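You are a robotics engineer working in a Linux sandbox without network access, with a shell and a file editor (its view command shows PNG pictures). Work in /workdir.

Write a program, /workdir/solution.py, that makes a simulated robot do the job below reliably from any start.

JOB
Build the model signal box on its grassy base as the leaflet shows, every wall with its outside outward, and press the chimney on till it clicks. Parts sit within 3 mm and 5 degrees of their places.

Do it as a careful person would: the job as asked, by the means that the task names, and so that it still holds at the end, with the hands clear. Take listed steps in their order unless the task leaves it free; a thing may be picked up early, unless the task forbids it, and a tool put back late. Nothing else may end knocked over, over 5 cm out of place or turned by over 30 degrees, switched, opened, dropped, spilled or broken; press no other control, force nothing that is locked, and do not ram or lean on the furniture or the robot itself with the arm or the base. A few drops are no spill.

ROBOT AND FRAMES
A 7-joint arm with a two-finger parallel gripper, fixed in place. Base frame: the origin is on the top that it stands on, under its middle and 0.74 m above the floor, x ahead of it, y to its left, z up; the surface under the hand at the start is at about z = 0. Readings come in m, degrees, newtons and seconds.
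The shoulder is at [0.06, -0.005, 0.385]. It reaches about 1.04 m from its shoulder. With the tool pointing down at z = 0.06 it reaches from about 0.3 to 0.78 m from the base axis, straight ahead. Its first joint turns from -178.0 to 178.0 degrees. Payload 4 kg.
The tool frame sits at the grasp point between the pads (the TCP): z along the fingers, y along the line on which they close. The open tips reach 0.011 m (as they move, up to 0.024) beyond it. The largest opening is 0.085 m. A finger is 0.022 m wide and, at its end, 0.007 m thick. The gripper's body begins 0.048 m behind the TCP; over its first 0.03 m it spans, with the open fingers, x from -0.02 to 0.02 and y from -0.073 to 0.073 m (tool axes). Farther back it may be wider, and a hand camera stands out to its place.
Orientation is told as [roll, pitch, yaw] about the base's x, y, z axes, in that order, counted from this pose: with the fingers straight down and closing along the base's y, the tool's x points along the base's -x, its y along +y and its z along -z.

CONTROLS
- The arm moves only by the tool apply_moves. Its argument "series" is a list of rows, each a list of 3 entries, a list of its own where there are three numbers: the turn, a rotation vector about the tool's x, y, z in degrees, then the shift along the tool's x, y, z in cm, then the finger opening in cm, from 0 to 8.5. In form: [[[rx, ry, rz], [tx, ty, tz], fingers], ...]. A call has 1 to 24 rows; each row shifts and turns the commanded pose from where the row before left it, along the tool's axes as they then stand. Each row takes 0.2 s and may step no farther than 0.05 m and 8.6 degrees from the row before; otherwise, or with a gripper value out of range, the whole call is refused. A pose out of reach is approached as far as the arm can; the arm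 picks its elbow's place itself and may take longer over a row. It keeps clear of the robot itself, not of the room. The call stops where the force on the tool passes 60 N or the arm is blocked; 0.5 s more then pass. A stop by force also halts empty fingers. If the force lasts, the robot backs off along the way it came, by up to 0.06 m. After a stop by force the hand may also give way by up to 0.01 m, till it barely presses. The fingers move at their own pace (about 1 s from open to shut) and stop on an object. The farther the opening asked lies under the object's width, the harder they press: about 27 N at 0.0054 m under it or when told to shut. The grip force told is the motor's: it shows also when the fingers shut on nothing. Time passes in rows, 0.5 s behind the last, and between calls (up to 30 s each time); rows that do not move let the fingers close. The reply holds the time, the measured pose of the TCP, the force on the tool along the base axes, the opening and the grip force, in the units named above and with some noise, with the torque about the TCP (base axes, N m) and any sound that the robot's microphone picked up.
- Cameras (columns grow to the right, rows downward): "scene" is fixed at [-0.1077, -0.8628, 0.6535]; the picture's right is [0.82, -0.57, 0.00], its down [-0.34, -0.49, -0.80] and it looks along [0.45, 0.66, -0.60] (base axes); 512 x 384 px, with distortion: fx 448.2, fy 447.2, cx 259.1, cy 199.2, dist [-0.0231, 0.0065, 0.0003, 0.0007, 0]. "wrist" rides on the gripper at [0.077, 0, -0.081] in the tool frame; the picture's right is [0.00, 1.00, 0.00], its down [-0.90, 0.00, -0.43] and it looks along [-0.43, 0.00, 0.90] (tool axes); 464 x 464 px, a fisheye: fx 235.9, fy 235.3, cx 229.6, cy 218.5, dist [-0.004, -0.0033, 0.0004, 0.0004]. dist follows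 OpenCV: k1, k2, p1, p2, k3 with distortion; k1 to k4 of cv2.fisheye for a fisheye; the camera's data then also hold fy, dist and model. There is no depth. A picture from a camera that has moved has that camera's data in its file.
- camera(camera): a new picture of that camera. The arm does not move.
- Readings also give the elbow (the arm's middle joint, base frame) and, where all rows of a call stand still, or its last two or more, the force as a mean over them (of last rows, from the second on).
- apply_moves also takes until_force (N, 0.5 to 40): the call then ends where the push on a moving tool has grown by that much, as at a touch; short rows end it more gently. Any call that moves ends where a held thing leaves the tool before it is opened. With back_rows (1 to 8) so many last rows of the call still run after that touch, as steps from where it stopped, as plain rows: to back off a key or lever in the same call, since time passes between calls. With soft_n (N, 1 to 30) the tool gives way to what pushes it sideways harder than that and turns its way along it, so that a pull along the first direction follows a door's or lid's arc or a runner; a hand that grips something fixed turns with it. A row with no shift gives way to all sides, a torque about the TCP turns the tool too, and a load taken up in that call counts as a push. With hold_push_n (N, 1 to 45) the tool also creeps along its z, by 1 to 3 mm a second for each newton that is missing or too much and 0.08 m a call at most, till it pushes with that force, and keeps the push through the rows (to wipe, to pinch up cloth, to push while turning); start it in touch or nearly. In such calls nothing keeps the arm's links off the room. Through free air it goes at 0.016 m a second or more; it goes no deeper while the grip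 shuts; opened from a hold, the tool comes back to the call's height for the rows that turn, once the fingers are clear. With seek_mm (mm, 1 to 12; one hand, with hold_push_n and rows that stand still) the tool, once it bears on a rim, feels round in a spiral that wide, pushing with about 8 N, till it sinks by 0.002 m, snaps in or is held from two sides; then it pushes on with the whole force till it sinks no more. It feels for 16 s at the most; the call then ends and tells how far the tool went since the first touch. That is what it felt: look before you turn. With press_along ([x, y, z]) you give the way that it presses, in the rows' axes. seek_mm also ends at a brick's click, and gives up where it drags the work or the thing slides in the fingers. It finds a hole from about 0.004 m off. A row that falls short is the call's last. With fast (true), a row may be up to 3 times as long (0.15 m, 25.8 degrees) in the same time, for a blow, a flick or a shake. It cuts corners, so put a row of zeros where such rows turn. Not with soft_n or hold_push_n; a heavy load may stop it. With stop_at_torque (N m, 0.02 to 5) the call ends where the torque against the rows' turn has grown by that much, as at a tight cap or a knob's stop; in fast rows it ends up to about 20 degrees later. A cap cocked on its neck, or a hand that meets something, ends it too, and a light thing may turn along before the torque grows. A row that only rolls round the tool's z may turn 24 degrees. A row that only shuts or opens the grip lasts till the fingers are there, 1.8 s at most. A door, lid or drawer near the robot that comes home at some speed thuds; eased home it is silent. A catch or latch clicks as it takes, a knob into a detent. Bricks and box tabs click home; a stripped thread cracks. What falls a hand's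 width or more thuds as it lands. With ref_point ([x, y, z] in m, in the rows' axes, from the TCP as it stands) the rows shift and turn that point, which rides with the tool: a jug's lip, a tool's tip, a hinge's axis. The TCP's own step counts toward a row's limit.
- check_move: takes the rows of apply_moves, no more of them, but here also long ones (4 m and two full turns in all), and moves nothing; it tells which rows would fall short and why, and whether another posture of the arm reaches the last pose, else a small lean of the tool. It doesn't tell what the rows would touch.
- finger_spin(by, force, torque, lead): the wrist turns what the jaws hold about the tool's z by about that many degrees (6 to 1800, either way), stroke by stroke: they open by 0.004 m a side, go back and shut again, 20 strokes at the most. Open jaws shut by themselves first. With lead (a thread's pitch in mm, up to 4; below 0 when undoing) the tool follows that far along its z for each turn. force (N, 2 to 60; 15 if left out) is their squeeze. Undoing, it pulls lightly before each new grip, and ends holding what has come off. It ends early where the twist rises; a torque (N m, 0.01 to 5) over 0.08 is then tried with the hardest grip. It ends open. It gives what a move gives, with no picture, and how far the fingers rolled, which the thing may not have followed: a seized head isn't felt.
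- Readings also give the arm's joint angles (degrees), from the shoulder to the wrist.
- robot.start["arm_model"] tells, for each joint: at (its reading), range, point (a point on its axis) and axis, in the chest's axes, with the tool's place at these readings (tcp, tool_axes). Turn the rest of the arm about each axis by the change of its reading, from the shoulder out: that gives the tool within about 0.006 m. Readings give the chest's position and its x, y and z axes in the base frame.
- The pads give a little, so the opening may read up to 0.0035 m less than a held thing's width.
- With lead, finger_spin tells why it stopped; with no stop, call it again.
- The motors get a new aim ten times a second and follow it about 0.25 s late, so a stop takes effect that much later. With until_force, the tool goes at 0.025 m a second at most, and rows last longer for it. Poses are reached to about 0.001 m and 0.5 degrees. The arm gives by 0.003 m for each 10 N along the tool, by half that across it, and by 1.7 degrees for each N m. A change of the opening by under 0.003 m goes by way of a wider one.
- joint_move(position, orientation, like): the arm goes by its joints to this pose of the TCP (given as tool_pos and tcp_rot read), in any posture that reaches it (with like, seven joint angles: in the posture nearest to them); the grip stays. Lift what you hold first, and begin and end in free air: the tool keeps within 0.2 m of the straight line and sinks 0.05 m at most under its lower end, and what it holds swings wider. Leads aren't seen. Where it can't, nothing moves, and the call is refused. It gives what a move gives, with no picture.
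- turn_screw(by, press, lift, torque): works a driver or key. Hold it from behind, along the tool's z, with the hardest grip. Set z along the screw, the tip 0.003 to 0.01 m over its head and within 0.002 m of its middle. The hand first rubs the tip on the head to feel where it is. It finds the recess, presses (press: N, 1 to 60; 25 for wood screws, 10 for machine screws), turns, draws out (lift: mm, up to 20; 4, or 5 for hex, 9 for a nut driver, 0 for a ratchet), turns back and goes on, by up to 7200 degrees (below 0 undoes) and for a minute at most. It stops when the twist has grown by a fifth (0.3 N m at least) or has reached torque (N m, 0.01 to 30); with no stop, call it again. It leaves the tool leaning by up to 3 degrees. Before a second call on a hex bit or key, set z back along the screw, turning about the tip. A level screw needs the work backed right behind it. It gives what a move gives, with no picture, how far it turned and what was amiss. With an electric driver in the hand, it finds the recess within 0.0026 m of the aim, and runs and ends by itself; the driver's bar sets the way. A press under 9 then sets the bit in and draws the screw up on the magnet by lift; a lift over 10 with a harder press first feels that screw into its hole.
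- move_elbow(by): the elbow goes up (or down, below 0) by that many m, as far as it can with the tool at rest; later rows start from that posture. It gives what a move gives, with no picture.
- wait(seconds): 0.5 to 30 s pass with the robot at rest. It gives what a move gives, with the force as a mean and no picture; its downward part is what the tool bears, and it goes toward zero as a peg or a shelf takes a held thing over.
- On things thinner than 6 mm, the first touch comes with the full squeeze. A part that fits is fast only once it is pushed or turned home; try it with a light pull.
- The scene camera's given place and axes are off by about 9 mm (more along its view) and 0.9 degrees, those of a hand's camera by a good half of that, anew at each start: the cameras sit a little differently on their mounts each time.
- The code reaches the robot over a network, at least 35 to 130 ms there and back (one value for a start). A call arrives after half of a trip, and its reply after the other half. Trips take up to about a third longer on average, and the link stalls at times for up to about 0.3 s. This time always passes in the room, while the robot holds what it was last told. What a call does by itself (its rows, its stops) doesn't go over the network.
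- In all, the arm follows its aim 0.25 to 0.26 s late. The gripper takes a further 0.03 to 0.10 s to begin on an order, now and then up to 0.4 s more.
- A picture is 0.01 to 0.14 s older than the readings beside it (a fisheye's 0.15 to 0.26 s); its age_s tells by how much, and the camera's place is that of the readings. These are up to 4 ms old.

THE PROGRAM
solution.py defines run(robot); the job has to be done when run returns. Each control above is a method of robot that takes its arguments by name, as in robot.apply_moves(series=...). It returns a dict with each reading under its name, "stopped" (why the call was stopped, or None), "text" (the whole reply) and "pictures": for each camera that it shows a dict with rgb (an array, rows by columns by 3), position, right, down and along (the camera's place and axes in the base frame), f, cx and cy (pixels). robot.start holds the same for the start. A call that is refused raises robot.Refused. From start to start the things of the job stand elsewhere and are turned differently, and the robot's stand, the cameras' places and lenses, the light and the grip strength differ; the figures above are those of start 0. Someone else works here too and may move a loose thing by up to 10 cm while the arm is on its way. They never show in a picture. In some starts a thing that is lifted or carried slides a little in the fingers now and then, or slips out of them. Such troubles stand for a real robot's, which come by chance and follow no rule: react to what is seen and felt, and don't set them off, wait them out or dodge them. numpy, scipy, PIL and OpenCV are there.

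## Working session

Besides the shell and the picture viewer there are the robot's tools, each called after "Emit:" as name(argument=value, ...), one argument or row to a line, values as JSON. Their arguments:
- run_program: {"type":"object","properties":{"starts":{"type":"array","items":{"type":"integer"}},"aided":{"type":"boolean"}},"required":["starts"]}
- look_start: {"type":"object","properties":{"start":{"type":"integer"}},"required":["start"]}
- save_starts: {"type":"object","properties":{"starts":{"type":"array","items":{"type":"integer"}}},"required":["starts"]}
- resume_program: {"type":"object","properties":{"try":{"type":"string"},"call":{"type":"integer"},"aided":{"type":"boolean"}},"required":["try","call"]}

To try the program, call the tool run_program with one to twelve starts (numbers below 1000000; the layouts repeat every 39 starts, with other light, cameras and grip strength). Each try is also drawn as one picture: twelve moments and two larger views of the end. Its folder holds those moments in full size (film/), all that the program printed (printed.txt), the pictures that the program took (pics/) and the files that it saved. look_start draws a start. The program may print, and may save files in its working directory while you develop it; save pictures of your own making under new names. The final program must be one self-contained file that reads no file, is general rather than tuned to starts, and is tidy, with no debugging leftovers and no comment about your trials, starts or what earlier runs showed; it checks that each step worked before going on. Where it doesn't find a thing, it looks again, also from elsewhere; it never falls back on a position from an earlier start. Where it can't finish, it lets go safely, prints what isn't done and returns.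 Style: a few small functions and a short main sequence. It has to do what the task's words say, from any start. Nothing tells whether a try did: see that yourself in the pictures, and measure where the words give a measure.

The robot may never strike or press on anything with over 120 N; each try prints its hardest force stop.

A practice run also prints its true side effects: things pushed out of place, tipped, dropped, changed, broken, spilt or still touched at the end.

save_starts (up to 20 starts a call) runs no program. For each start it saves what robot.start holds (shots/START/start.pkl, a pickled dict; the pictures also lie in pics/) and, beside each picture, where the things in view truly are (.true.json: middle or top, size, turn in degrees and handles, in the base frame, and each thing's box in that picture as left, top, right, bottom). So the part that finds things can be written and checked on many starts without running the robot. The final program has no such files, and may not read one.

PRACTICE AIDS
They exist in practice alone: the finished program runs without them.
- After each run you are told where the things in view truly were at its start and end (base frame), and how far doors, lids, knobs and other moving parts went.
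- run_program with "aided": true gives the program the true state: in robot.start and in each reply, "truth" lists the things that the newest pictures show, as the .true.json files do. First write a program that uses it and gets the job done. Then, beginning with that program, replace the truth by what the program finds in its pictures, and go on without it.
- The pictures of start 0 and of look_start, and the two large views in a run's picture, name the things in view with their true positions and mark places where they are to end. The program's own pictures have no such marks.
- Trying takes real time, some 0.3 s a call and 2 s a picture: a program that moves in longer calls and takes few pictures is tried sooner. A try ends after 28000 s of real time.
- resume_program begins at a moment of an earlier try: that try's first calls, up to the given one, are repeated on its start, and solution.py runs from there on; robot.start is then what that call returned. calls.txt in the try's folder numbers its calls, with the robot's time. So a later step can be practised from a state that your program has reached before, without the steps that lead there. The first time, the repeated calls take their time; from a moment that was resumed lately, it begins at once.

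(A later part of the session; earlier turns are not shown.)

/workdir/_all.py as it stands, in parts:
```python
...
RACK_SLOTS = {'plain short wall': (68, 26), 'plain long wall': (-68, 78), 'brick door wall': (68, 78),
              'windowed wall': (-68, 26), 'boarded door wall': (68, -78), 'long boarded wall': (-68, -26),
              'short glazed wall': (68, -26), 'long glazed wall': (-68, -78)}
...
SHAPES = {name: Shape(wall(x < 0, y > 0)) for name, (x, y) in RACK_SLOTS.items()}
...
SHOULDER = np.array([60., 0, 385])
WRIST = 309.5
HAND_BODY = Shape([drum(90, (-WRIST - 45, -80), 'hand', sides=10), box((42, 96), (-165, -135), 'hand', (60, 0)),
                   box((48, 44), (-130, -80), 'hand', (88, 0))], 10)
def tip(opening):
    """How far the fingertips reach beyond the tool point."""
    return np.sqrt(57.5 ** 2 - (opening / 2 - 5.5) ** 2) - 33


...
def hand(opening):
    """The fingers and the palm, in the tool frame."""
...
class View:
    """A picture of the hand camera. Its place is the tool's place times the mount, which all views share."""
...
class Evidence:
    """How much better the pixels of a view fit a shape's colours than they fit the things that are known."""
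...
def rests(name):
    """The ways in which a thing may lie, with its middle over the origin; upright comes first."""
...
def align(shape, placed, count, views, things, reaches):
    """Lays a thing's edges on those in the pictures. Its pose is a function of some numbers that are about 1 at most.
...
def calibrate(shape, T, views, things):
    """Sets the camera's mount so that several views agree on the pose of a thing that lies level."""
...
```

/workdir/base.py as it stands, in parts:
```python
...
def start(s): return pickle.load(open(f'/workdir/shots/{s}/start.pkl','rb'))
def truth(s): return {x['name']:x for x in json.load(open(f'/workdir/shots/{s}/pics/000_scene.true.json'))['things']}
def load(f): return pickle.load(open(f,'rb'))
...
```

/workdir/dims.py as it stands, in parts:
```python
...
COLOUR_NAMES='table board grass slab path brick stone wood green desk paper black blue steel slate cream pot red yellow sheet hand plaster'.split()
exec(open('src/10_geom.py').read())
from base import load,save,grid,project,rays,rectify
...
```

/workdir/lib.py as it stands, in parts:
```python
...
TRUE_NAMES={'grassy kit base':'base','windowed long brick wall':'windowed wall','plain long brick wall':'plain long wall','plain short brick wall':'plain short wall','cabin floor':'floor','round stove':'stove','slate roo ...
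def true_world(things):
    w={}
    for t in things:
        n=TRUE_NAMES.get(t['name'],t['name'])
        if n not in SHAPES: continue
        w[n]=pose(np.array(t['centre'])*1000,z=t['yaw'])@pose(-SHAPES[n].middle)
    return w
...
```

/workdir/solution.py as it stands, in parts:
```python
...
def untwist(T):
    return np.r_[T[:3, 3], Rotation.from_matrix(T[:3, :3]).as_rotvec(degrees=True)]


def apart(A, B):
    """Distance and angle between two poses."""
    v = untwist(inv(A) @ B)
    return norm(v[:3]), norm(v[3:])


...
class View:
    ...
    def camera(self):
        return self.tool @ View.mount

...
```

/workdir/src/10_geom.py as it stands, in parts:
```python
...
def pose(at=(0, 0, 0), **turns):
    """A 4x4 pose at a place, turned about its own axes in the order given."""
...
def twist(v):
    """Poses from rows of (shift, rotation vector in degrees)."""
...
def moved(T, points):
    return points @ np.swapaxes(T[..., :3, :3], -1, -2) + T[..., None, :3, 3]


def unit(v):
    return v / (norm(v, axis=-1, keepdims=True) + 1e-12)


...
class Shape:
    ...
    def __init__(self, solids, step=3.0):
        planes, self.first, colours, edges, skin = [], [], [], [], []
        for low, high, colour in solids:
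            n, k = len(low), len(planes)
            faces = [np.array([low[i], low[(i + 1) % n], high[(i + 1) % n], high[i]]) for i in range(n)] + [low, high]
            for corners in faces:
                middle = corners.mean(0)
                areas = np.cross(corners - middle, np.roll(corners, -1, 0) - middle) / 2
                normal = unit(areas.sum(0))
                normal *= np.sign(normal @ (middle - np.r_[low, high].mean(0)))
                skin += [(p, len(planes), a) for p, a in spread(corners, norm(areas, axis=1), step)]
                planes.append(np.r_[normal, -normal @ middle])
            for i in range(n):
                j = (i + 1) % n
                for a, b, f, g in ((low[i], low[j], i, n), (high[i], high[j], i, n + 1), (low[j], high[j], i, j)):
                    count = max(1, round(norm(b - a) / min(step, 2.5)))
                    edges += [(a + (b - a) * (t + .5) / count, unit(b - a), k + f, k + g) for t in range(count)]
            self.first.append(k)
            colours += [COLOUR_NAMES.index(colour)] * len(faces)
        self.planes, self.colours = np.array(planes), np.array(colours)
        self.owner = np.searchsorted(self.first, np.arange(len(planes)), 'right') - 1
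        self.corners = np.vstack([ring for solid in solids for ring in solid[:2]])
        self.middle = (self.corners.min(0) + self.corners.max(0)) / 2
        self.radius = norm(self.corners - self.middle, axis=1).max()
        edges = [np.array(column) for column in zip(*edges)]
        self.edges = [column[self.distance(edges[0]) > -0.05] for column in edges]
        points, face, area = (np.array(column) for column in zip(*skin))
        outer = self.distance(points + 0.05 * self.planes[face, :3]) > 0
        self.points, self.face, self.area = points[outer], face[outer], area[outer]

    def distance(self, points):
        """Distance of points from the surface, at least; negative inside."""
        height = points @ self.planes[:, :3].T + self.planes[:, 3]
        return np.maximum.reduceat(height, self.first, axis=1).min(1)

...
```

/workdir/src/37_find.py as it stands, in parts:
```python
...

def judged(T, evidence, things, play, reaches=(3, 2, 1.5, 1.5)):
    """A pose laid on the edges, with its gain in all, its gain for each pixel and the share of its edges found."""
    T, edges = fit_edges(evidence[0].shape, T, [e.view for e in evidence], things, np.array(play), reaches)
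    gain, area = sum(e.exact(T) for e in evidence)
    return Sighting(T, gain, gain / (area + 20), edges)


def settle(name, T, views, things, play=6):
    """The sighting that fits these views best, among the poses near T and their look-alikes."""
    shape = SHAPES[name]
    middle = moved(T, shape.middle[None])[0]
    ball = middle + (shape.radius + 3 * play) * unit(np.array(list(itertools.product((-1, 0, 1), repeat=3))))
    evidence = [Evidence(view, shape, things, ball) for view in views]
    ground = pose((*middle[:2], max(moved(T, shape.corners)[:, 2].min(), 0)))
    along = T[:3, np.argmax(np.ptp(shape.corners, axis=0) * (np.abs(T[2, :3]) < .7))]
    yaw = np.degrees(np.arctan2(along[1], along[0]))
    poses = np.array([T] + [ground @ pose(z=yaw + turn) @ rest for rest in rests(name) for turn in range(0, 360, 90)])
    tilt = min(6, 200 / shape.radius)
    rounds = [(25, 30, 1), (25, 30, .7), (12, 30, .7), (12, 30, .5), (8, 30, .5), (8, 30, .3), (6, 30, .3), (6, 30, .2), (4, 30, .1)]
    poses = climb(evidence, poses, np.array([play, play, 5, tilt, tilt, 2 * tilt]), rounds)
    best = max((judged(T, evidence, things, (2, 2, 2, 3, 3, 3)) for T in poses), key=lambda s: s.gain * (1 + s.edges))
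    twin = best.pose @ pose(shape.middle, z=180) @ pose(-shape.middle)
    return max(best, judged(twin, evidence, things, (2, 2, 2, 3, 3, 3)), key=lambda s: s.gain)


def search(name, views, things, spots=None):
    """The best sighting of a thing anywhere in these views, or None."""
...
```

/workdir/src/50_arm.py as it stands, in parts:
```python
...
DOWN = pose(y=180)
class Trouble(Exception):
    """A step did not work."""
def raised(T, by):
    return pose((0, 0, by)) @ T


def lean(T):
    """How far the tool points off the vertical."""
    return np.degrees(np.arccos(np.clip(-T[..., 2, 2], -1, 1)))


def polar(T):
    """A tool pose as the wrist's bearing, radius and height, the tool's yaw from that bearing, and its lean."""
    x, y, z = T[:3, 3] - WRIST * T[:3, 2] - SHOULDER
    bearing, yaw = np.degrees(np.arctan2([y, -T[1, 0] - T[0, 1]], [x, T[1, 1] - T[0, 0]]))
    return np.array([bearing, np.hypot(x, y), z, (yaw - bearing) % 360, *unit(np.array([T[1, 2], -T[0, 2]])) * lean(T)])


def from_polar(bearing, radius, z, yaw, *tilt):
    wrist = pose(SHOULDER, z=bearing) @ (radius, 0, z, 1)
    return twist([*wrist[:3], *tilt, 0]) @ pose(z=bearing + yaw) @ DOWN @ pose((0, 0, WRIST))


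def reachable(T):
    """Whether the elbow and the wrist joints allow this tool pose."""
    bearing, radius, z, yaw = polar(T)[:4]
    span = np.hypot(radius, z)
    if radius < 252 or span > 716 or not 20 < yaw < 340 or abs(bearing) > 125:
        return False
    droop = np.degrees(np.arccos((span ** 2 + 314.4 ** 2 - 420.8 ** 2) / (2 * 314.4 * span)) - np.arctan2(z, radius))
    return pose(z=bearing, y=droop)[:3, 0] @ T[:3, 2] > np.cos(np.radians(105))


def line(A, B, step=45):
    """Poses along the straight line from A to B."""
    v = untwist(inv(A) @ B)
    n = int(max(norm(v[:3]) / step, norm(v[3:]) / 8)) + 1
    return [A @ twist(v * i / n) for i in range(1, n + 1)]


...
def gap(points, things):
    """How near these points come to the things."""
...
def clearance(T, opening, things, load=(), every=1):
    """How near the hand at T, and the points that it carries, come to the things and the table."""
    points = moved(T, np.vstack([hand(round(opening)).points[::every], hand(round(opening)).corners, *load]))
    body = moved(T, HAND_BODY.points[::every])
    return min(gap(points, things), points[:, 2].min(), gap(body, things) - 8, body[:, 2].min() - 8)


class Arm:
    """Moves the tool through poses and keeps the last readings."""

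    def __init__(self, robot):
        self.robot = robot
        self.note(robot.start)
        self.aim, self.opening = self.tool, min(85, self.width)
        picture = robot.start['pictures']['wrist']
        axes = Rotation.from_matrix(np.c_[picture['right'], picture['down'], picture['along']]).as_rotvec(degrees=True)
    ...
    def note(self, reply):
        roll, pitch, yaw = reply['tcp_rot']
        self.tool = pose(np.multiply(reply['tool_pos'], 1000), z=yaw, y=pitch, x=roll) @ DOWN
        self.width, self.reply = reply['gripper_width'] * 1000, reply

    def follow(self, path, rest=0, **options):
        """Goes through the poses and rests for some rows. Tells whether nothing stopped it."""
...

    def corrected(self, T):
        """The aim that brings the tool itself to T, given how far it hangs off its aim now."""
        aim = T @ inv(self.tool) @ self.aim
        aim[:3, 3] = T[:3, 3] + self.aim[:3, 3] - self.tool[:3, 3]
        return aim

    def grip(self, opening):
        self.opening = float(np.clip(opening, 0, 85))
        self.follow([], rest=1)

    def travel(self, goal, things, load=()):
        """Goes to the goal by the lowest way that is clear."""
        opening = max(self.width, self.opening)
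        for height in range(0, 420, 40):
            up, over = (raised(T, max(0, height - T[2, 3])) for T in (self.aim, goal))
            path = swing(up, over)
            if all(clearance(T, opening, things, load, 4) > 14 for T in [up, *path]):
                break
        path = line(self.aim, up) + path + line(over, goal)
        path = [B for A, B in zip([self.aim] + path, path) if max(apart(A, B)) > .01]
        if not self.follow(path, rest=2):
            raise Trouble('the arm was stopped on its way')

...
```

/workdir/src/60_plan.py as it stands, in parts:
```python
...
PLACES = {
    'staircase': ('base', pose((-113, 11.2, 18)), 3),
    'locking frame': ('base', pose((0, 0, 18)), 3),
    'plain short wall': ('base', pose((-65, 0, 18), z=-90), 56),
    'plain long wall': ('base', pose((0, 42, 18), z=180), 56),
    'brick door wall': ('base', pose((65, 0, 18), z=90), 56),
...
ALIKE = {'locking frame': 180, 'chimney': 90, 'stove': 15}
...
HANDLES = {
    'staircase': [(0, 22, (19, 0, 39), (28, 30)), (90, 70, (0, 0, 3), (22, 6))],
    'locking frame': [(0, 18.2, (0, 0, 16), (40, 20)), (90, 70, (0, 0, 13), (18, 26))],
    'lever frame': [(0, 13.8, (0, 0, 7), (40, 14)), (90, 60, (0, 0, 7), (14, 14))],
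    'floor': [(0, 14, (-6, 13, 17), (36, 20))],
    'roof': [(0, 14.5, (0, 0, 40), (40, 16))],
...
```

```bash
cd /workdir && python - <<'EOF'
s=open('src/50_arm.py').read()
a=s.index("def polar"); b=s.index("def line")
s=s[:a]+'''def polar(T):
    """Tool poses as the wrist's bearing, radius and height, the tool's yaw from that bearing, and its tilt."""
    x, y, z = np.moveaxis(T[..., :3, 3] - WRIST * T[..., :3, 2] - SHOULDER, -1, 0)
    bearing, yaw = np.degrees(np.arctan2([y, -T[..., 1, 0] - T[..., 0, 1]], [x, T[..., 1, 1] - T[..., 0, 0]]))
    tilt = lean(T) / (norm(T[..., :2, 2], axis=-1) + 1e-9)
    return np.array([bearing, np.hypot(x, y), z, (yaw - bearing) % 360, T[..., 1, 2] * tilt, -T[..., 0, 2] * tilt])


def from_polar(bearing, radius, z, yaw, *tilt):
    wrist = pose(SHOULDER, z=bearing) @ (radius, 0, z, 1)
    return twist([*wrist[:3], *tilt, 0]) @ pose(z=bearing + yaw) @ DOWN @ pose((0, 0, WRIST))


def reachable(T):
    """Whether the elbow and the wrist joints allow these tool poses."""
    bearing, radius, z, yaw = polar(T)[:4]
    span, turn = np.hypot(radius, z), np.radians(bearing)
    droop = np.arccos(np.clip((span ** 2 + 314.4 ** 2 - 420.8 ** 2) / (2 * 314.4 * span), -1, 1)) - np.arctan2(z, radius)
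    bend = np.cos(droop) * (np.cos(turn) * T[..., 0, 2] + np.sin(turn) * T[..., 1, 2]) - np.sin(droop) * T[..., 2, 2]
    return (radius > 252) & (span < 716) & (abs(yaw - 180) < 160) & (abs(bearing) < 125) & (bend > -.26)


'''+s[b:]
open('src/50_arm.py','w').write(s)
s=open('src/60_plan.py').read()
s=s[:s.index("Grasp = ")]+'''Move = collections.namedtuple('Move', 'start goal grasp width opening release')


def things(world, *without):
    return [(SHAPES[name], T) for name, T in world.items() if name not in without]


def alike(name, T):
    """The poses in which a part looks the same as in this one."""
    return [T @ pose(z=turn) for turn in range(0, 360, ALIKE.get(name, 360))]


def place(world, name):
    host, T, _ = PLACES[name]
    return world[host] @ T


@functools.cache
def grasps(name):
    """Tool poses in a part's frame, their widths and costs. It costs less the more of the pads lies on the faces."""
    pad = np.array([(x, 0, -z) for x in np.arange(-10, 11, 2.) for z in np.arange(1, 21, 2.)])
    found = []
    for turn, width, middle, (length, height) in HANDLES[name]:
        for tilt, x, z in itertools.product(range(-180, 180, 6), np.linspace(-1, 1, 7) * min(length / 2 + 4, 18),
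                                            np.linspace(-1, 1, 11) * (height / 2 + 3)):
            tips = pose((x, 0, z), y=180 + tilt)
            touch = moved(tips, pad)
            touch = touch[(np.abs(touch[:, 0]) <= length / 2) & (np.abs(touch[:, 2]) <= height / 2)]
            if len(touch) > 5:
                cost = 15 * np.log(90 / len(touch)) + norm(touch.mean(0)) / 2 + norm(tips[:3, 3]) / 4 + width / 3
                found += [(pose(middle, z=turn) @ tips @ pose((0, 0, -tip(width)), z=flip), width, cost) for flip in (0, 180)]
    return [np.array(column) for column in zip(*found)]


def way_out(T):
    """The steepest direction in which the open fingers slide off what is between them."""
    return unit(np.array([0, 0, 1]) - T[2, 1] * T[:3, 1])


def possible(tools):
    """A quick test of tool poses: in reach, closing about level and off the table."""
    lowest = moved(tools, np.array([(11, 0, 16), (-11, 0, 16), (-45, 0, -80), (112, 0, -80)]))[..., 2].min(-1)
    return reachable(tools) & reachable(raised(tools, 70)) & (abs(tools[..., 2, 1]) < .45) & (lowest > 0)


def opening_for(shape, T, grasp, width, others, margin):
    """The opening with which the hand can come to a part at T in this grasp, or leave it; None if there is none."""
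    tool = T @ grasp
    for opening in np.minimum(width + np.array([12, 8, 5]), 85):
        if all(clearance(pose(way_out(tool) * height) @ tool, opening, others, every=2) > margin for height in (0, 12, 30, 60)):
            return opening if gap(moved(tool, hand(round(opening)).points[::2]), [(shape, T)]) > 1 else None


def moves(name, start, goals, others, steepest):
    """Yields ways to take a part from where it lies to one of some upright poses with one grasp, the best first."""
    tools, widths, costs = grasps(name)
    starts, goals, shape = np.array(alike(name, start)), np.array(goals), SHAPES[name]
    tilt, picks = lean(goals[0] @ tools), starts[:, None] @ tools
    fine = tilt < steepest
    drops = np.zeros((len(goals), len(tools)), bool)
    drops[:, fine] = possible(goals[:, None] @ tools[fine])
    costs = costs + lean(picks) ** 2 / 100 + tilt ** 2 / 50 + abs(polar(picks)[3] - 160) / 60 + 30 * abs(picks[..., 2, 1])
    options = [(costs[i, j] + extra, i, j, margin) for i, j in np.argwhere(possible(picks) & drops.any(0) & (lean(picks) < 62))
               for margin, extra in ((4, 0), (1.5, 8))]
    for _, i, j, margin in sorted(options)[:2500]:
        opening = opening_for(shape, starts[i], tools[j], widths[j], others, margin)
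        for goal in sorted(goals[drops[:, j]], key=lambda T: abs(polar(T @ tools[j])[3] - 150)) if opening else ():
            release = opening_for(shape, goal, tools[j], widths[j], others, margin)
            if release:
                yield Move(starts[i], goal, tools[j], widths[j], opening, release)


def stopovers(world, name):
    """Upright poses in which a part can wait for a new grasp: a wall in a free slot, others on the bare table."""
    others = things(world, name)
    if name in RACK_SLOTS:
        slots = [world['rack'] @ pose((x, y, 6), z=turn) for x, y in RACK_SLOTS.values() for turn in (0, 180)]
        return [T for T in slots if gap(moved(T, SHAPES[name].points + (0, 0, 10)), others) > 4]
    ring = np.array([(0, 0, 10)] + [pose(z=a)[:3, :3] @ (SHAPES[name].radius, 0, 10) for a in range(0, 360, 30)])
    spots = [(x, y, 0) for x in range(100, 601, 40) for y in range(-680, 681, 40)
             if 400 < np.hypot(x - SHOULDER[0], y) < 560 and gap(ring + (x, y, 0), others) > 45]
    spots.sort(key=lambda spot: norm(spot - world[name][:3, 3]))
    return [pose(spot, z=yaw) for spot in spots[:12:3] for yaw in range(0, 360, 30)]


def plan(world, name):
    """The next move of a part, and whether it ends in the part's place or in a stopover."""
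    others, goals = things(world, name), alike(name, place(world, name))

    def straight(start):
        return next(moves(name, start, goals, others, 50 if name in RACK_SLOTS else 27), None)

    move = straight(world[name])
    if move:
        return move, True
    waits = stopovers(world, name)
    for move in itertools.islice(moves(name, world[name], waits, others, 62), 60) if waits else ():
        if straight(move.goal):
            return move, False
    raise Trouble('no grasp is within reach')


def viewpoint(point, distance, things, cost):
    """The cheapest tool pose from which the camera sees a point, clear of the fingers, from about this distance."""
    tools = np.array([pose(point, z=yaw) @ DOWN @ pose(y=pitch, x=roll) @ pose(-View.mount[:3, 3] - far * pose(y=-18)[:3, 2])
                      for yaw in range(0, 360, 20) for pitch in range(-45, 46, 15) for roll in (-25, 0, 25)
                      for far in (distance, distance + 50)])
    for T in sorted(tools[reachable(tools)], key=lambda T: cost(T) + lean(T) + norm(T[:3, 3] - point) / 2):
        eye = moved(T, View.mount[None, :3, 3])[0]
        if clearance(T, 85, things, every=4) > 15 and gap(np.linspace(eye, point, 30)[:-8], things) > 8:
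            return T
    raise Trouble('there is no clear view')
'''
open('src/60_plan.py','w').write(s)
s=open('src/10_geom.py').read()
open('src/10_geom.py','w').write(s)
EOF
cat > test_plan.py <<'EOF'
from lib import *
View.mount=load('runs/008_start17/v000.pkl')['mount']
def layout(s):
    tr={TRUE_NAMES.get(k,k):t for k,t in truth(s).items()}; W=true_world(truth(s).values()); W['base'][2,3]=0
    dy=round((W['plain long wall'][1,3]-236)/50)*50; dx=-50 if s==20 else 0
    W['rack']=W['plain long wall']@pose((68,-78,-6)); W['board']=pose((300+dx,-415+dy,0),z=-90)
    for k,(x,y) in RACK_SLOTS.items(): W[k]=W['rack']@pose((x,y,6))
    W['leaflet and room']=pose((570+dx,-120+dy,0),z=-90); W['stand']=np.eye(4)
    for k,t in tr.items():
        if k in W and t['tilt']>45:
            R=rests(k)[1]; W[k]=pose((*np.array(t['centre'][:2])*1000,0),z=t['yaw'])@R
        elif k in PLACES and k not in RACK_SLOTS:
            lo=moved(W[k],SHAPES[k].corners)[:,2].min(); W[k]=raised(W[k],max(0,-lo))
    return W
if __name__=='__main__':
  for s in map(int,sys.argv[1:]):
    W=layout(s); o=f'{s}: '; t0=time.time()
    for n in PLACES:
        if n not in W: o+=f'[{n} missing] '; W[n]=place(W,n); continue
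        for k in range(3):
            t=time.time()
            try:
                viewpoint(moved(W[n],SHAPES[n].middle[None])[0],140+SHAPES[n].radius/2,things(W),lambda T:0)
                m,final=plan(W,n)
            except Trouble as e: o+=f'!!{n}: {e} '; W[n]=place(W,n); break
            a,b=lean(m.start@m.grasp),lean(m.goal@m.grasp); t=time.time()-t
            if not final or max(a,b)>20 or t>3 or min(m.opening,m.release)-m.width<7: o+=f"{n[:12]}{'' if final else '*'} {a:.0f}/{b:.0f} o{m.opening-m.width:.0f}/{m.release-m.width:.0f}"+(f' {t:.0f}s' if t>3 else '')+'; '
            W[n]=m.goal
            if final: break
    print(o,round(time.time()-t0),flush=True)
EOF
python test_plan.py $(seq 0 19) > o1 & python test_plan.py $(seq 20 38) > o2; wait; cat o1 o2
```

```text
0: plain short  6/6 o12/12 4s;  15
1: windowed wal 24/24 o12/12; long glazed  24/24 o12/12; !!chimney: no grasp is within reach  53
2:  4
3:  5
4:  4
5: plain short  6/6 o12/12 4s; chimney 0/0 o5/12;  6
6: stove 0/0 o12/12 17s; !!boarded door wall: no grasp is within reach  22
7: stove* 54/36 o12/12 5s;  10
8:  4
9: plain short  6/6 o12/12 4s;  7
10: plain short  6/6 o12/12 6s; boarded door 36/36 o12/12; short glazed 30/30 o12/12;  10
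11:  4
12: stove 6/6 o5/12 10s; chimney 12/12 o12/12 5s;  18
13:  5
14: !!boarded door wall: no grasp is within reach !!long boarded wall: no grasp is within reach  5
15:  5
16: plain short  6/6 o12/12 4s;  6
17: plain short  6/6 o12/12 4s; windowed wal 24/24 o12/12; !!stove: no grasp is within reach !!lever frame: no grasp is within reach long glazed  24/24 o12/12;  53
18: staircase* 42/48 o12/12;  5
19: staircase* 30/30 o12/12;  4
20: plain short  12/12 o12/12 4s; !!boarded door wall: no grasp is within reach  19
21: !!boarded door wall: no grasp is within reach !!long boarded wall: no grasp is within reach  4
22:  4
23: boarded door 30/30 o12/12;  4
24: plain short  0/0 o12/12 3s; !!stove: no grasp is within reach !!boarded door wall: no grasp is within reach  5
25: boarded door 48/48 o12/12; chimney* 60/30 o8/12;  7
26: plain short  0/0 o12/12 3s;  7
27: staircase* 42/48 o12/12; plain short  0/0 o12/12 3s; stove 0/0 o5/12;  6
28: chimney 18/18 o12/12 6s;  10
29: plain short  6/6 o12/12 4s; windowed wal 24/24 o12/12; lever frame* 60/30 o12/12; long glazed  24/24 o12/12;  8
30:  5
31: locking fram* 60/30 o12/12; plain short  24/24 o12/12 6s;  8
32: boarded door 30/30 o12/12;  4
33: staircase 24/24 o12/12; chimney* 60/30 o12/12;  5
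34: !!locking frame: no grasp is within reach boarded door 30/30 o12/12; chimney 18/18 o12/12 19s;  25
35: boarded door 30/30 o12/12;  7
36:  4
37: !!lever frame: no grasp is within reach  5
38: plain short  6/6 o12/12 4s;  7
```

```bash
cd /workdir && python - <<'EOF'
s=open('src/50_arm.py').read()
a=s.index("def gap"); b=s.index("class Arm")
s=s[:a]+'''def gap(points, things, least):
    """How near these points come to the things, where that is less than the given distance."""
    low, high = points.min(0) - least, points.max(0) + least
    for shape, T in things:
        bounds = moved(T, shape.bounds)
        if (bounds.max(0) > low).all() and (bounds.min(0) < high).all():
            own = (points - T[:3, 3]) @ T[:3, :3]
            own = own[(np.abs(own - shape.middle) < shape.bounds[-1] - shape.middle + max(least, 0)).all(1)]
            least = shape.distance(own).min(initial=least) if len(own) else least
    return least


def clear(T, opening, things, margin, load=(), every=2):
    """Whether the hand at T, and the points that it carries, keep this far from the things and the table."""
    fingers = hand(round(opening))
    parts = ((HAND_BODY.points[::every], margin + 4), (np.vstack([fingers.points[::every], fingers.corners, *load]), margin))
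    return all(gap(points, things, room) >= room and points[:, 2].min() >= min(room, 2)
               for points, room in ((moved(T, points), room) for points, room in parts))


'''+s[b:]
s=s.replace("all(clearance(T, opening, things, load, 4) > 14 for T in [up, *path])","all(clear(T, opening, things, 14, load, 4) for T in [up, *path])")
open('src/50_arm.py','w').write(s)
s=open('src/10_geom.py').read()
s=s.replace("        self.middle = (self.corners.min(0) + self.corners.max(0)) / 2\n","        self.bounds = np.array(list(itertools.product(*zip(self.corners.min(0), self.corners.max(0)))))\n        self.middle = self.bounds.mean(0)\n")
open('src/10_geom.py','w').write(s)
s=open('src/60_plan.py').read()
a=s.index("def opening_for"); b=s.index("def viewpoint")
s=s[:a]+'''def opening_for(shape, T, grasp, width, others, margin):
    """The opening with which the hand can come to a part at T in this grasp, or leave it; None if there is none."""
    tool = T @ grasp
    for opening in np.minimum(width + np.array([12, 7] if margin > 1 else [4]), 85):
        if all(clear(pose(way_out(tool) * height) @ tool, opening, others, margin) for height in (0, 12, 30, 60)):
            return opening if clear(tool, opening, [(shape, T)], 1) else None


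def moves(name, start, goals, others, steepest):
    """Yields ways to take a part with one grasp to one of some poses that differ in place and yaw, the best first."""
    tools, widths, costs = grasps(name)
    starts, goals, shape = np.array(alike(name, start)), np.array(goals), SHAPES[name]
    tilt, picks = lean(goals[0] @ tools), starts[:, None] @ tools
    drops = np.zeros((len(goals), len(tools)), bool)
    drops[:, tilt < steepest] = possible(goals[:, None] @ tools[tilt < steepest])
    costs = costs + lean(picks) ** 2 / 100 + tilt ** 2 / 70 + abs(polar(picks)[3] - 160) / 60 + 30 * abs(picks[..., 2, 1])
    options = [(costs[i, j] + extra, i, j, margin) for i, j in np.argwhere(possible(picks) & drops.any(0) & (lean(picks) < 62))
               for margin, extra in ((4, 0), (2, 8), (1, 20))]
    options.sort()
    for k in np.unique(np.geomspace(1, len(options), 4000).astype(int)) if options else ():
        _, i, j, margin = options[k - 1]
        opening = opening_for(shape, starts[i], tools[j], widths[j], others, margin)
        for goal in sorted(goals[drops[:, j]], key=lambda T: abs(polar(T @ tools[j])[3] - 150)) if opening else ():
            release = opening_for(shape, goal, tools[j], widths[j], others, max(margin, 1.5))
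            if release:
                yield Move(starts[i], goal, tools[j], widths[j], opening, release)


def stopovers(world, name):
    """Places where a part can wait for a new grasp: a wall in a free slot, others on the bare table."""
    others = things(world, name, 'rack')
    if name in RACK_SLOTS:
        slots = [world['rack'] @ pose((x, y, 6), z=turn) for x, y in RACK_SLOTS.values() for turn in (0, 180)]
        return [T for T in slots if gap(moved(T, SHAPES[name].points), others, 8) == 8]
    others = things(world, name, *PLACES.keys() & set()) + [(SHAPES['roof'], world['base'] @ pose((0, 0, 10)))]
    ring = np.array([(0, 0, 10)] + [pose(z=a)[:3, :3] @ (SHAPES[name].radius, 0, 10) for a in range(0, 360, 30)])
    spots = [(x, y, 0) for x in range(100, 601, 40) for y in range(-680, 681, 40)
             if 400 < np.hypot(x - SHOULDER[0], y) < 560 and gap(ring + (x, y, 0), others, 50) == 50]
    spots.sort(key=lambda spot: norm(spot - world[name][:3, 3]))
    return [pose(spot, z=yaw) for spot in spots[:12:3] for yaw in range(0, 360, 30)]


def plan(world, name, stops):
    """The first move of a way that takes a part to its place with so many stopovers, or None."""
    others, start = things(world, name), world[name]
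    if not stops:
        return next(moves(name, start, alike(name, place(world, name)), others, 50 if name in RACK_SLOTS else 27), None)
    rest = max(rests(name), key=lambda T: T[2, :3] @ start[2, :3]) if stops > 1 else np.eye(4)
    waits = [T @ rest for T in stopovers(world, name)]
    for move in itertools.islice(moves(name, start, waits, others, 62), 0, 40 // stops ** 2) if waits else ():
        if plan({**world, name: move.goal}, name, stops - 1):
            return move


'''+s[b:]
s=s.replace("    others = things(world, name, *PLACES.keys() & set()) + [(SHAPES['roof'], world['base'] @ pose((0, 0, 10)))]\n","    others = things(world, name)\n")
s=s.replace("clearance(T, 85, things, every=4) > 15 and gap(np.linspace(eye, point, 30)[:-8], things) > 8","clear(T, 85, things, 15, every=4) and gap(np.linspace(eye, point, 30)[:-8], things, 8) == 8")
open('src/60_plan.py','w').write(s)
s=open('test_plan.py').read()
s=s.replace("m,final=plan(W,n)","""for stops in range(3):
                    m=plan(W,n,stops)
                    if m: break
                else: raise Trouble('no grasp')
                final=not stops""").replace("for k in range(3)","for k in range(4)").replace("R=rests(k)[1]","R=rests(k)[SIDE]").replace("def layout","SIDE=int(os.environ.get('SIDE',1))\ndef layout")
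open('test_plan.py','w').write(s)
EOF
python test_plan.py 1 6 7 12 14 17 18 19 20 21 24 25 > o1 & (python test_plan.py 27 28 29 31 33 34 37;SIDE=2 python test_plan.py 7 18 24 25 27 29 31 33 34 37) > o2; wait; cat o1 o2
```

```text
1: windowed wal 24/24 o12/12; long glazed  24/24 o12/12;  10
6: boarded door* 24/24 o12/12;  5
7: stove* 48/42 o12/12;  3
12:  2
14: boarded door* 30/30 o12/12; long boarded* 0/0 o12/12;  3
17: windowed wal 24/24 o12/12; !!lever frame: no grasp long glazed  24/24 o12/12;  6
18: staircase* 36/54 o12/12;  2
19: staircase* 30/30 o12/12;  2
20: !!boarded door wall: no grasp  7
21: boarded door* 18/18 o12/12; long boarded* 0/0 o12/12;  2
24: !!stove: no grasp boarded door* 18/18 o12/12;  3
25: boarded door 48/48 o12/12; chimney* 60/30 o7/12;  4
27: staircase* 36/54 o12/12;  10
28:  2
29: windowed wal 24/24 o12/12; lever frame* 60/30 o12/12; long glazed  24/24 o12/12;  3
31: locking fram* 54/36 o12/12; plain short  24/24 o12/12;  4
33: staircase 24/24 o12/12; chimney* 60/30 o7/12;  3
34: !!locking frame: no grasp boarded door 30/30 o12/12;  6
37: lever frame* 0/0 o12/12; lever frame* 36/54 o12/12;  5
7: stove* 48/42 o12/12;  11
18: staircase* 0/0 o7/12; staircase* 54/36 o12/12;  4
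24: stove* 48/42 o12/12; boarded door* 18/18 o12/12;  4
25: boarded door 48/48 o12/12; chimney* 36/54 o7/12;  6
27: staircase* 0/0 o12/12; staircase* 60/30 o12/12;  4
29: windowed wal 24/24 o12/12; lever frame* 36/54 o12/12; long glazed  24/24 o12/12;  3
31: locking fram* 48/42 o12/12; plain short  24/24 o12/12;  4
33: staircase 24/24 o12/12; !!chimney: no grasp  3
34: locking fram* 48/42 o12/12; boarded door 30/30 o12/12;  4
37: lever frame* 60/30 o12/12;  4
```

```bash
cd /workdir && head -20 runs/008_start17/calls.txt | cut -c1-200; python - <<'EOF'
s=open('src/50_arm.py').read()
a=s.index("    def corrected"); b=s.index("    def grip")
s=s[:a]+'''    def corrected(self, T):
        """The aim that brings the tool itself to T, given how far it hangs off its aim now."""
        aim = T @ inv(self.tool) @ self.aim
        aim[:3, 3] = T[:3, 3] + self.aim[:3, 3] - self.tool[:3, 3]
        return aim

    def creep(self, T, within=.25):
        """Brings the tool exactly to a pose that is near, through free air."""
        for _ in range(5):
            if np.less(apart(self.tool, T), (within, within / 2)).all():
                break
            if not self.follow(line(self.aim, self.corrected(T)), rest=1):
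                raise Trouble('the hand met something')

'''+s[b:]
open('src/50_arm.py','w').write(s)
EOF
cat > src/70_work.py <<'EOF'


# ---------------------------------------------------------------- the work

SURVEY = [from_polar(bearing, radius, 245, 90, 0, 0)
          for bearing, radius in ((-10, 400), (-50, 600), (-80, 420), (-45, 340), (25, 400), (60, 400))]


class Bench:
    """The arm, the poses of all things that are known, and the parts that are in place."""

    def __init__(self, robot):
        self.arm, self.world, self.built = Arm(robot), {'stand': np.eye(4)}, []

    def things(self, *without):
        return things(self.world, *without)

    def update(self, name, T):
        """Notes a new pose. What stands on the thing goes along."""
        change = T @ inv(self.world[name])
        for other in self.built:
            if PLACES[other][0] == name:
                self.update(other, change @ self.world[other])
        self.world[name] = T

    def middle(self, name):
        return moved(self.world[name], SHAPES[name].middle[None])[0]

    def look_at(self, point, distance, earlier=()):
        """A picture of a point, from a place near the hand but away from those of the earlier views."""
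        def cost(T):
            eye = moved(T, View.mount[None, :3, 3])[0]
            spacing = min([110] + [norm(eye - view.camera[:3, 3]) for view in earlier])
            return abs(polar(T)[3] - polar(self.arm.aim)[3]) / 3 - 2 * spacing

        self.arm.opening = 85
        self.arm.travel(viewpoint(point, distance, self.things(), cost), self.things())
        return self.arm.look()


def survey(bench):
    """Finds all things and sets the camera's mount."""
    arm, world, views = bench.arm, bench.world, []
    for T in SURVEY:
        arm.travel(T, [])
        views.append(arm.look())
    world['base'] = search('base', views, bench.things()).pose
    world['leaflet and room'] = search('leaflet and room', views, bench.things(), [(400, y, 0) for y in range(-300, 400, 100)]).pose
    close = []
    for _ in range(4):
        close.append(bench.look_at(moved(world['base'], np.array([(0, 0, 50)]))[0], 200, close))
    world['base'], edges = calibrate(SHAPES['base'], level(world['base']), close + views, bench.things('base'))
    log('calibration', edges, untwist(View.mount))
    world['rack'] = level(search('full rack', views, bench.things()).pose)
    world.update({name: world['rack'] @ pose((x, y, 6)) for name, (x, y) in RACK_SLOTS.items()})
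    for name in 'floor', 'roof', 'board', 'staircase', 'locking frame', 'lever frame', 'chimney', 'stove':
        found = search(name, views, bench.things())
        world[name] = found.pose
        log('found', name, found.colours, found.edges, untwist(found.pose))


def level(T):
    return pose((*T[:2, 3], 0), z=np.degrees(np.arctan2(T[1, 0], T[0, 0])))


def refine(bench, name, T, views, play):
    shape = SHAPES[name]
    evidence = [Evidence(view, shape, bench.things(name), surroundings(shape, T, 10)) for view in views]
    return judged(T, evidence, bench.things(name), play)


def pick(bench, name):
    """Takes a part and lifts it. Gives the move, with the grasp as it came out, and whether that leads to its place."""
    arm, world = bench.arm, bench.world
    views = [bench.look_at(bench.middle(name), 130 + SHAPES[name].radius / 2)]
    if name in RACK_SLOTS:
        play = (3, .7, .3, 2, .2, 1)
        found = refine(bench, name, world[name], views, play)
    else:
        play = (2, 2, 2, 3, 3, 3)
        found = settle(name, world[name], views, bench.things(name))
    log('first look', name, found.colours, found.edges, untwist(inv(world[name]) @ found.pose))
    world[name] = found.pose
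    for stops in range(3):
        move = plan(world, name, stops)
        if move:
            break
    tool = move.start @ move.grasp
    log('plan', stops, untwist(move.grasp), move[3:], polar(tool), polar(move.goal @ move.grasp))
    arm.opening = move.opening
    arm.travel(pose(way_out(tool) * 45) @ tool, bench.things())
    views.append(arm.look())
    found = refine(bench, name, move.start, views, play)
    log('second look', name, found.colours, found.edges, untwist(inv(move.start) @ found.pose))
    world[name] = found.pose
    tool = found.pose @ move.grasp
    arm.creep(pose(way_out(tool) * 25) @ tool, .6)
    if not arm.follow(line(arm.aim, arm.corrected(tool), 4), rest=1, until_force=5):
        raise Trouble('the fingers met something')
    arm.creep(tool, .4)
    arm.grip(0)
    log('gripped', arm.width, untwist(inv(tool) @ arm.tool))
    grasp = move.grasp @ twist(untwist(inv(tool) @ arm.tool) * (1, 0, 1, 0, 1, 0))
    arm.follow(line(arm.aim, raised(arm.aim, 15), 5) + [raised(arm.aim, 40)])
    del world[name]
    return move._replace(grasp=grasp), not stops


def put(bench, name, move, final):
    arm, world, shape = bench.arm, bench.world, SHAPES[name]
    host, _, entry = PLACES[name] if final else ('rack', None, 9) if name in RACK_SLOTS else (None, None, 0)
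    goal, grasp = move.goal, move.grasp
    load = [moved(inv(grasp), shape.points[::5])]
    hover = raised(goal, entry + 14) @ grasp
    if shape.radius > 80:
        hover = raised(hover, 15) @ pose((-100, 0, 0))
    arm.travel(hover, bench.things(), load)
    view = arm.look()
    world[name] = arm.tool @ inv(grasp)
    if host:
        found = refine(bench, host, world[host], [view], (2, 2, .3, .15, .15, 1))
        log('host', host, found.colours, found.edges, untwist(inv(world[host]) @ found.pose))
        goal = found.pose @ inv(world[host]) @ goal
        bench.update(host, found.pose)
    held, edges = align(shape, lambda v: arm.tool @ pose((0, 0, 15)) @ twist(v * (1, .2, .7, .2, .7, .2)) @ pose((0, 0, -15)) @ inv(grasp), 6, [view], bench.things(name), (3, 2, 1.5, 1.5))
    log('held', edges, untwist(inv(arm.tool) @ held @ grasp))
    keep(view, bench.things(name) + [(shape, held)])
    del world[name]
    grasp = inv(held) @ arm.tool
    seat = goal @ grasp
    if shape.radius > 80:
        arm.follow(line(arm.aim, raised(seat, entry + 25)))
    for offset in [(0, 0), (.7, 0), (-.7, 0), (0, .7), (0, -.7)]:
        arm.creep(raised(goal @ pose((*offset, 0)) @ grasp, entry + 3))
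        log('above', untwist(inv(raised(goal, entry + 3)) @ arm.tool @ inv(grasp)))
        heights = sorted({*range(entry + 2, entry - 4, -1), *range(entry - 4, 3, -4), 3, 2, 1, 0, -1, -2}, reverse=True)
        arm.follow([raised(arm.aim, h - entry - 3) for h in heights if h > -3], until_force=4)
        off = untwist(inv(goal) @ arm.tool @ inv(grasp))
        log('down', off, arm.reply['ft_force'], arm.reply['torque'], arm.reply['stopped'])
        if off[2] < 1.2:
            break
    else:
        raise Trouble('it does not go in')
    if name == 'chimney' and final:
        log(arm.robot.apply_moves(series=[[[0, 0, 0], [0, 0, .1], 0]] * 10, until_force=25)['text'])
    world[name] = arm.tool @ inv(grasp)
    arm.grip(move.release)
    arm.follow(line(arm.aim, raised(arm.aim, 25), 8) + [raised(arm.aim, 55)], rest=2)
    view = arm.look()
    found = refine(bench, name, goal, [view], (1, 1, 1, 1, 1, 1))
    log('placed', found.colours, found.edges, untwist(inv(goal) @ found.pose))
    world[name] = found.pose
    keep(view, bench.things())
    if final:
        bench.built.append(name)
EOF
python - <<'EOF'
s=open('/workdir/src/37_find.py').read()
s=s.replace('''    ball = middle + (shape.radius + 3 * play) * unit(np.array(list(itertools.product((-1, 0, 1), repeat=3))))
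    evidence = [Evidence(view, shape, things, ball) for view in views]''','''    evidence = [Evidence(view, shape, things, surroundings(shape, T, 3 * play)) for view in views]''')
s=s.replace('''def judged(''','''def surroundings(shape, T, margin):
    return moved(T, shape.middle[None]) + (shape.radius + margin) * unit(np.array(list(itertools.product((-1, 0, 1), repeat=3))))


def judged(''')
open('/workdir/src/37_find.py','w').write(s)
EOF
cat > dev_common.py <<'EOF'


import pickle, time, traceback
np.set_printoptions(suppress=True,linewidth=250,precision=2)
CALLS=[0]; LAST={}
def log(*a):
    print(f'[{CALLS[0]} v{LAST.get("view")}]',*[round(float(x),2) if isinstance(x,(float,np.floating)) else x for x in a],flush=True)
class Counted:
    def __init__(self,robot): self._r=robot
    def __getattr__(self,k):
        a=getattr(self._r,k)
        if k in('start','Refused'): return a
        def f(**kw):
            CALLS[0]+=1; r=a(**kw)
            with open('replies.txt','a') as o: o.write(f'{CALLS[0]} {k} '+str({q:(v if q!='series' else (len(v),np.round(np.sum([x[1] for x in v],0)*10,2).tolist(),v[-1][2])) for q,v in kw.items()})+' -> '+str(r.get('text')).replace('\n',' | ')[:700]+'\n')
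            return r
        return f
_count=itertools.count()
def look(self):
    r=self.robot.camera(camera='wrist'); p=r['pictures']['wrist']
    v=View(p,self.tool,round(max(self.width,0))); v.number=LAST['view']=next(_count)
    q={k:x for k,x in p.items() if k!='rgb'}; q['png']=cv2.imencode('.png',p['rgb'])[1]
    pickle.dump(dict(picture=q,tool=self.tool,opening=v.opening,mount=View.mount,truth=r.get('truth'),joints=self.reply['joint angles'],time=self.reply['time'],world=dict(LAST['bench'].world),built=list(LAST['bench'].built)),open(f'v{v.number:03d}.pkl','wb'))
    return v
Arm.look=look
def keep(view,things):
    names={id(S):k for k,S in SHAPES.items()}
    pickle.dump({names[id(S)]:T for S,T in things},open(f'w{view.number:03d}.pkl','wb'))
def checkpoint(bench):
    pickle.dump(dict(world=bench.world,built=bench.built,mount=View.mount,aim=bench.arm.aim,opening=bench.arm.opening,calls=CALLS[0]),open(f'c{len(bench.built):02d}.pkl','wb'))
    log('=== checkpoint',len(bench.built),'time',bench.arm.reply['time'],'cpu',round(time.process_time()))
EOF
cat > dev2.py <<'EOF'
RESUME=None
def run(robot):
    robot=Counted(robot)
    if RESUME:
        c=pickle.load(open(RESUME,'rb')); bench=Bench.__new__(Bench); arm=bench.arm=Arm.__new__(Arm); arm.robot=robot; arm.note(robot.apply_moves(series=[[[0,0,0],[0,0,0],c['opening']/10]]))
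        arm.aim,arm.opening,View.mount,bench.world,bench.built=c['aim'],c['opening'],c['mount'],c['world'],c['built']; CALLS[0]+=c['calls']; LAST['bench']=bench
    else:
        LAST['bench']=bench=Bench(robot); survey(bench)
    try:
        for name in PLACES:
            while name not in bench.built:
                checkpoint(bench); log('##',name)
                put(bench,name,*pick(bench,name))
    except Exception: traceback.print_exc(); log(bench.arm.reply['text'])
EOF
cat > build.sh <<'EOF'
#!/bin/bash
# build.sh [dev files]: solution.py from src/
cd /workdir; cat src/*.py "$@" > solution.py; python -m pyflakes solution.py 2>/dev/null; python -c "compile(open('solution.py').read(),'s','exec')"
EOF
./build.sh dev_common.py dev2.py
```

```text
1 2.4 s apply_moves
2 2.5 s camera
3 4.5 s apply_moves
4 4.7 s camera
5 6.7 s apply_moves
6 6.8 s camera
7 9.0 s apply_moves
8 9.1 s camera
9 11.3 s apply_moves
10 11.4 s camera
11 13.6 s apply_moves
12 13.7 s camera
13 16.6 s apply_moves
14 16.7 s camera
15 19.4 s apply_moves
16 19.5 s camera
17 22.1 s apply_moves
18 22.2 s camera
19 24.9 s apply_moves
20 25.0 s camera
```

Emit:
run_program(
  starts=[0],
)

```text
start 0: the program ran to its end; ended at 129 s after 68 calls; force stops 0; side effects: cabin stairs is still touched; picture: runs/009_start0/film.png
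truly, at the start (base frame, m): grassy kit base middle [0.302, -0.117, 0.04], turned -86.0 degrees; windowed long brick wall middle [0.311, 0.236, 0.034], turned -90.0 degrees; plain long brick wall middle [0.363, 0.236, 0.034], turned -90.0 degrees; plain short brick wall middle [0.311, 0.1, 0.034], turned -90.0 degrees; brick door wall middle [0.363, 0.1, 0.034], turned -90.0 degrees; long glazed wall middle [0.207, 0.236, 0.031], turned -90.0 degrees; long boarded wall middle [0.259, 0.236, 0.031], turned -90.0 degrees; boarded door wall middle [0.207, 0.1, 0.031], turned -90.0 degrees; short glazed wall middle [0.259, 0.1, 0.031], turned -90.0 degrees; locking frame middle [0.367, -0.54, 0.019], turned -65.0 degrees; cabin floor middle [0.252, -0.37, 0.041], turned -90.0 degrees; lever frame middle [0.463, -0.545, 0.014], turned 89.0 degrees; round stove middle [0.281, -0.56, 0.018], turned -138.0 degrees; slate roof middle [0.393, -0.375, 0.03], turned -90.0 degrees; brick staircase middle [0.071, -0.441, 0.031], turned 43.0 degrees; brick chimney middle [0.084, -0.331, 0.018], turned 61.0 degrees
truly, at the end (base frame, m): grassy kit base middle [0.302, -0.117, 0.04], turned -86.0 degrees; windowed long brick wall middle [0.311, 0.236, 0.034], turned -90.0 degrees; plain long brick wall middle [0.363, 0.236, 0.034], turned -90.0 degrees; plain short brick wall middle [0.311, 0.1, 0.034], turned -90.0 degrees; brick door wall middle [0.363, 0.1, 0.034], turned -90.0 degrees; long glazed wall middle [0.207, 0.236, 0.031], turned -90.0 degrees; long boarded wall middle [0.259, 0.236, 0.031], turned -90.0 degrees; boarded door wall middle [0.207, 0.1, 0.031], turned -90.0 degrees; short glazed wall middle [0.259, 0.1, 0.031], turned -90.0 degrees; locking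 frame middle [0.367, -0.54, 0.019], turned -65.0 degrees; cabin floor middle [0.252, -0.37, 0.041], turned -90.0 degrees; lever frame middle [0.463, -0.545, 0.014], turned 89.0 degrees; round stove middle [0.281, -0.56, 0.018], turned -138.0 degrees; slate roof middle [0.393, -0.375, 0.03], turned -90.0 degrees; brick staircase middle [0.308, -0.04, 0.049], turned -86.0 degrees; brick chimney middle [0.084, -0.331, 0.018], turned 61.0 degrees
]
[34 v11] gripped 22.0 [-0.09 -0.1   0.16  0.21  0.26  0.04]
[38 v12] host base 3.36 0.7 [ 0.15  0.72  0.13  0.01 -0.03 -0.04]
[38 v12] held 0.58 [-0.21  0.18 -0.04 -0.02 -0.03  0.07]
[43 v12] above [ 0.1  -0.36 -0.2   0.01 -0.26 -0.4 ]
[44 v12] down [-0.39 -0.23  2.2   0.01 -0.26 -0.4 ] [0.0, 0.3, 1.0] [-0.03, -0.05, 0.0] stopped in row 7: the force on the tool changed by as much as was asked; the commanded pose now lies on the row's line, as far along as the tool got
[49 v12] above [ 0.64 -0.05 -0.4  -0.09 -0.26  0.1 ]
[50 v12] down [ 0.12 -0.28  2.   -0.09 -0.26  0.  ] [-0.1, 0.4, -0.1] [-0.02, 0.01, -0.01] stopped in row 6: the force on the tool changed by as much as was asked; the commanded pose now lies on the row's line, as far along as the tool got
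[55 v12] above [-1.03  0.25  0.4   0.21  0.04 -0.  ]
[56 v12] down [-0.93  0.44  2.3   0.31  0.04 -0.  ] [1.0, 0.5, 0.7] [-0.03, -0.01, 0.01] stopped in row 8: the force on the tool changed by as much as was asked; the commanded pose now lies on the row's line, as far along as the tool got
[61 v12] above [ 0.16  0.88  0.1  -0.09  0.34  0.  ]
[62 v12] down [-0.18  0.21  2.4  -0.19  0.34  0.  ] [-0.6, 0.9, 1.5] [0.0, 0.04, -0.02] stopped in row 7: the force on the tool changed by as much as was asked; the commanded pose now lies on the row's line, as far along as the tool got
[67 v12] above [-0.47 -0.08  0.17  0.21 -0.06 -0.  ]
[68 v12] down [-0.15  0.1   2.37  0.21 -0.06 -0.  ] [-0.3, -0.2, 1.4] [-0.04, -0.01, -0.03] stopped in row 7: the force on the tool changed by as much as was asked; the commanded pose now lies on the row's line, as far along as the tool got
Traceback (most recent call last):
  File "solution.py", line 1030, in run
    put(bench,name,*pick(bench,name))
    ~~~^^^^^^^^^^^^^^^^^^^^^^^^^^^^^^
  File "solution.py", line 974, in put
    raise Trouble('it does not go in')
<run_path>.Trouble: it does not go in
[68 v12] time: 129.1
tool_pos: [0.3092, -0.0585, 0.0727]
tcp_rot: [0.2, 0.2, -85.9]
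ft_force: [-0.3, -0.2, 1.4]
torque: [-0.04, -0.01, -0.03]
gripper_width: 0.022
gripper_force: 26.5
joint angles: [-34.2, 47.0, -27.9, 142.0, 105.3, 20.5, 2.2]
elbow: [0.3136, -0.175, 0.6757]
joints allow a turn about the tool's z of: [180.0, -240.0]
chest position: [-0.0001, -0.0001, 0.3848]
chest axes: [[1.0, 0.0, 0.0], [0.0, 1.0, 0.0], [0.0, 0.0, 1.0]]
stopped in row 7: the force on the tool changed by as much as was asked; the commanded pose now lies on the row's line, as far along as the tool got
```

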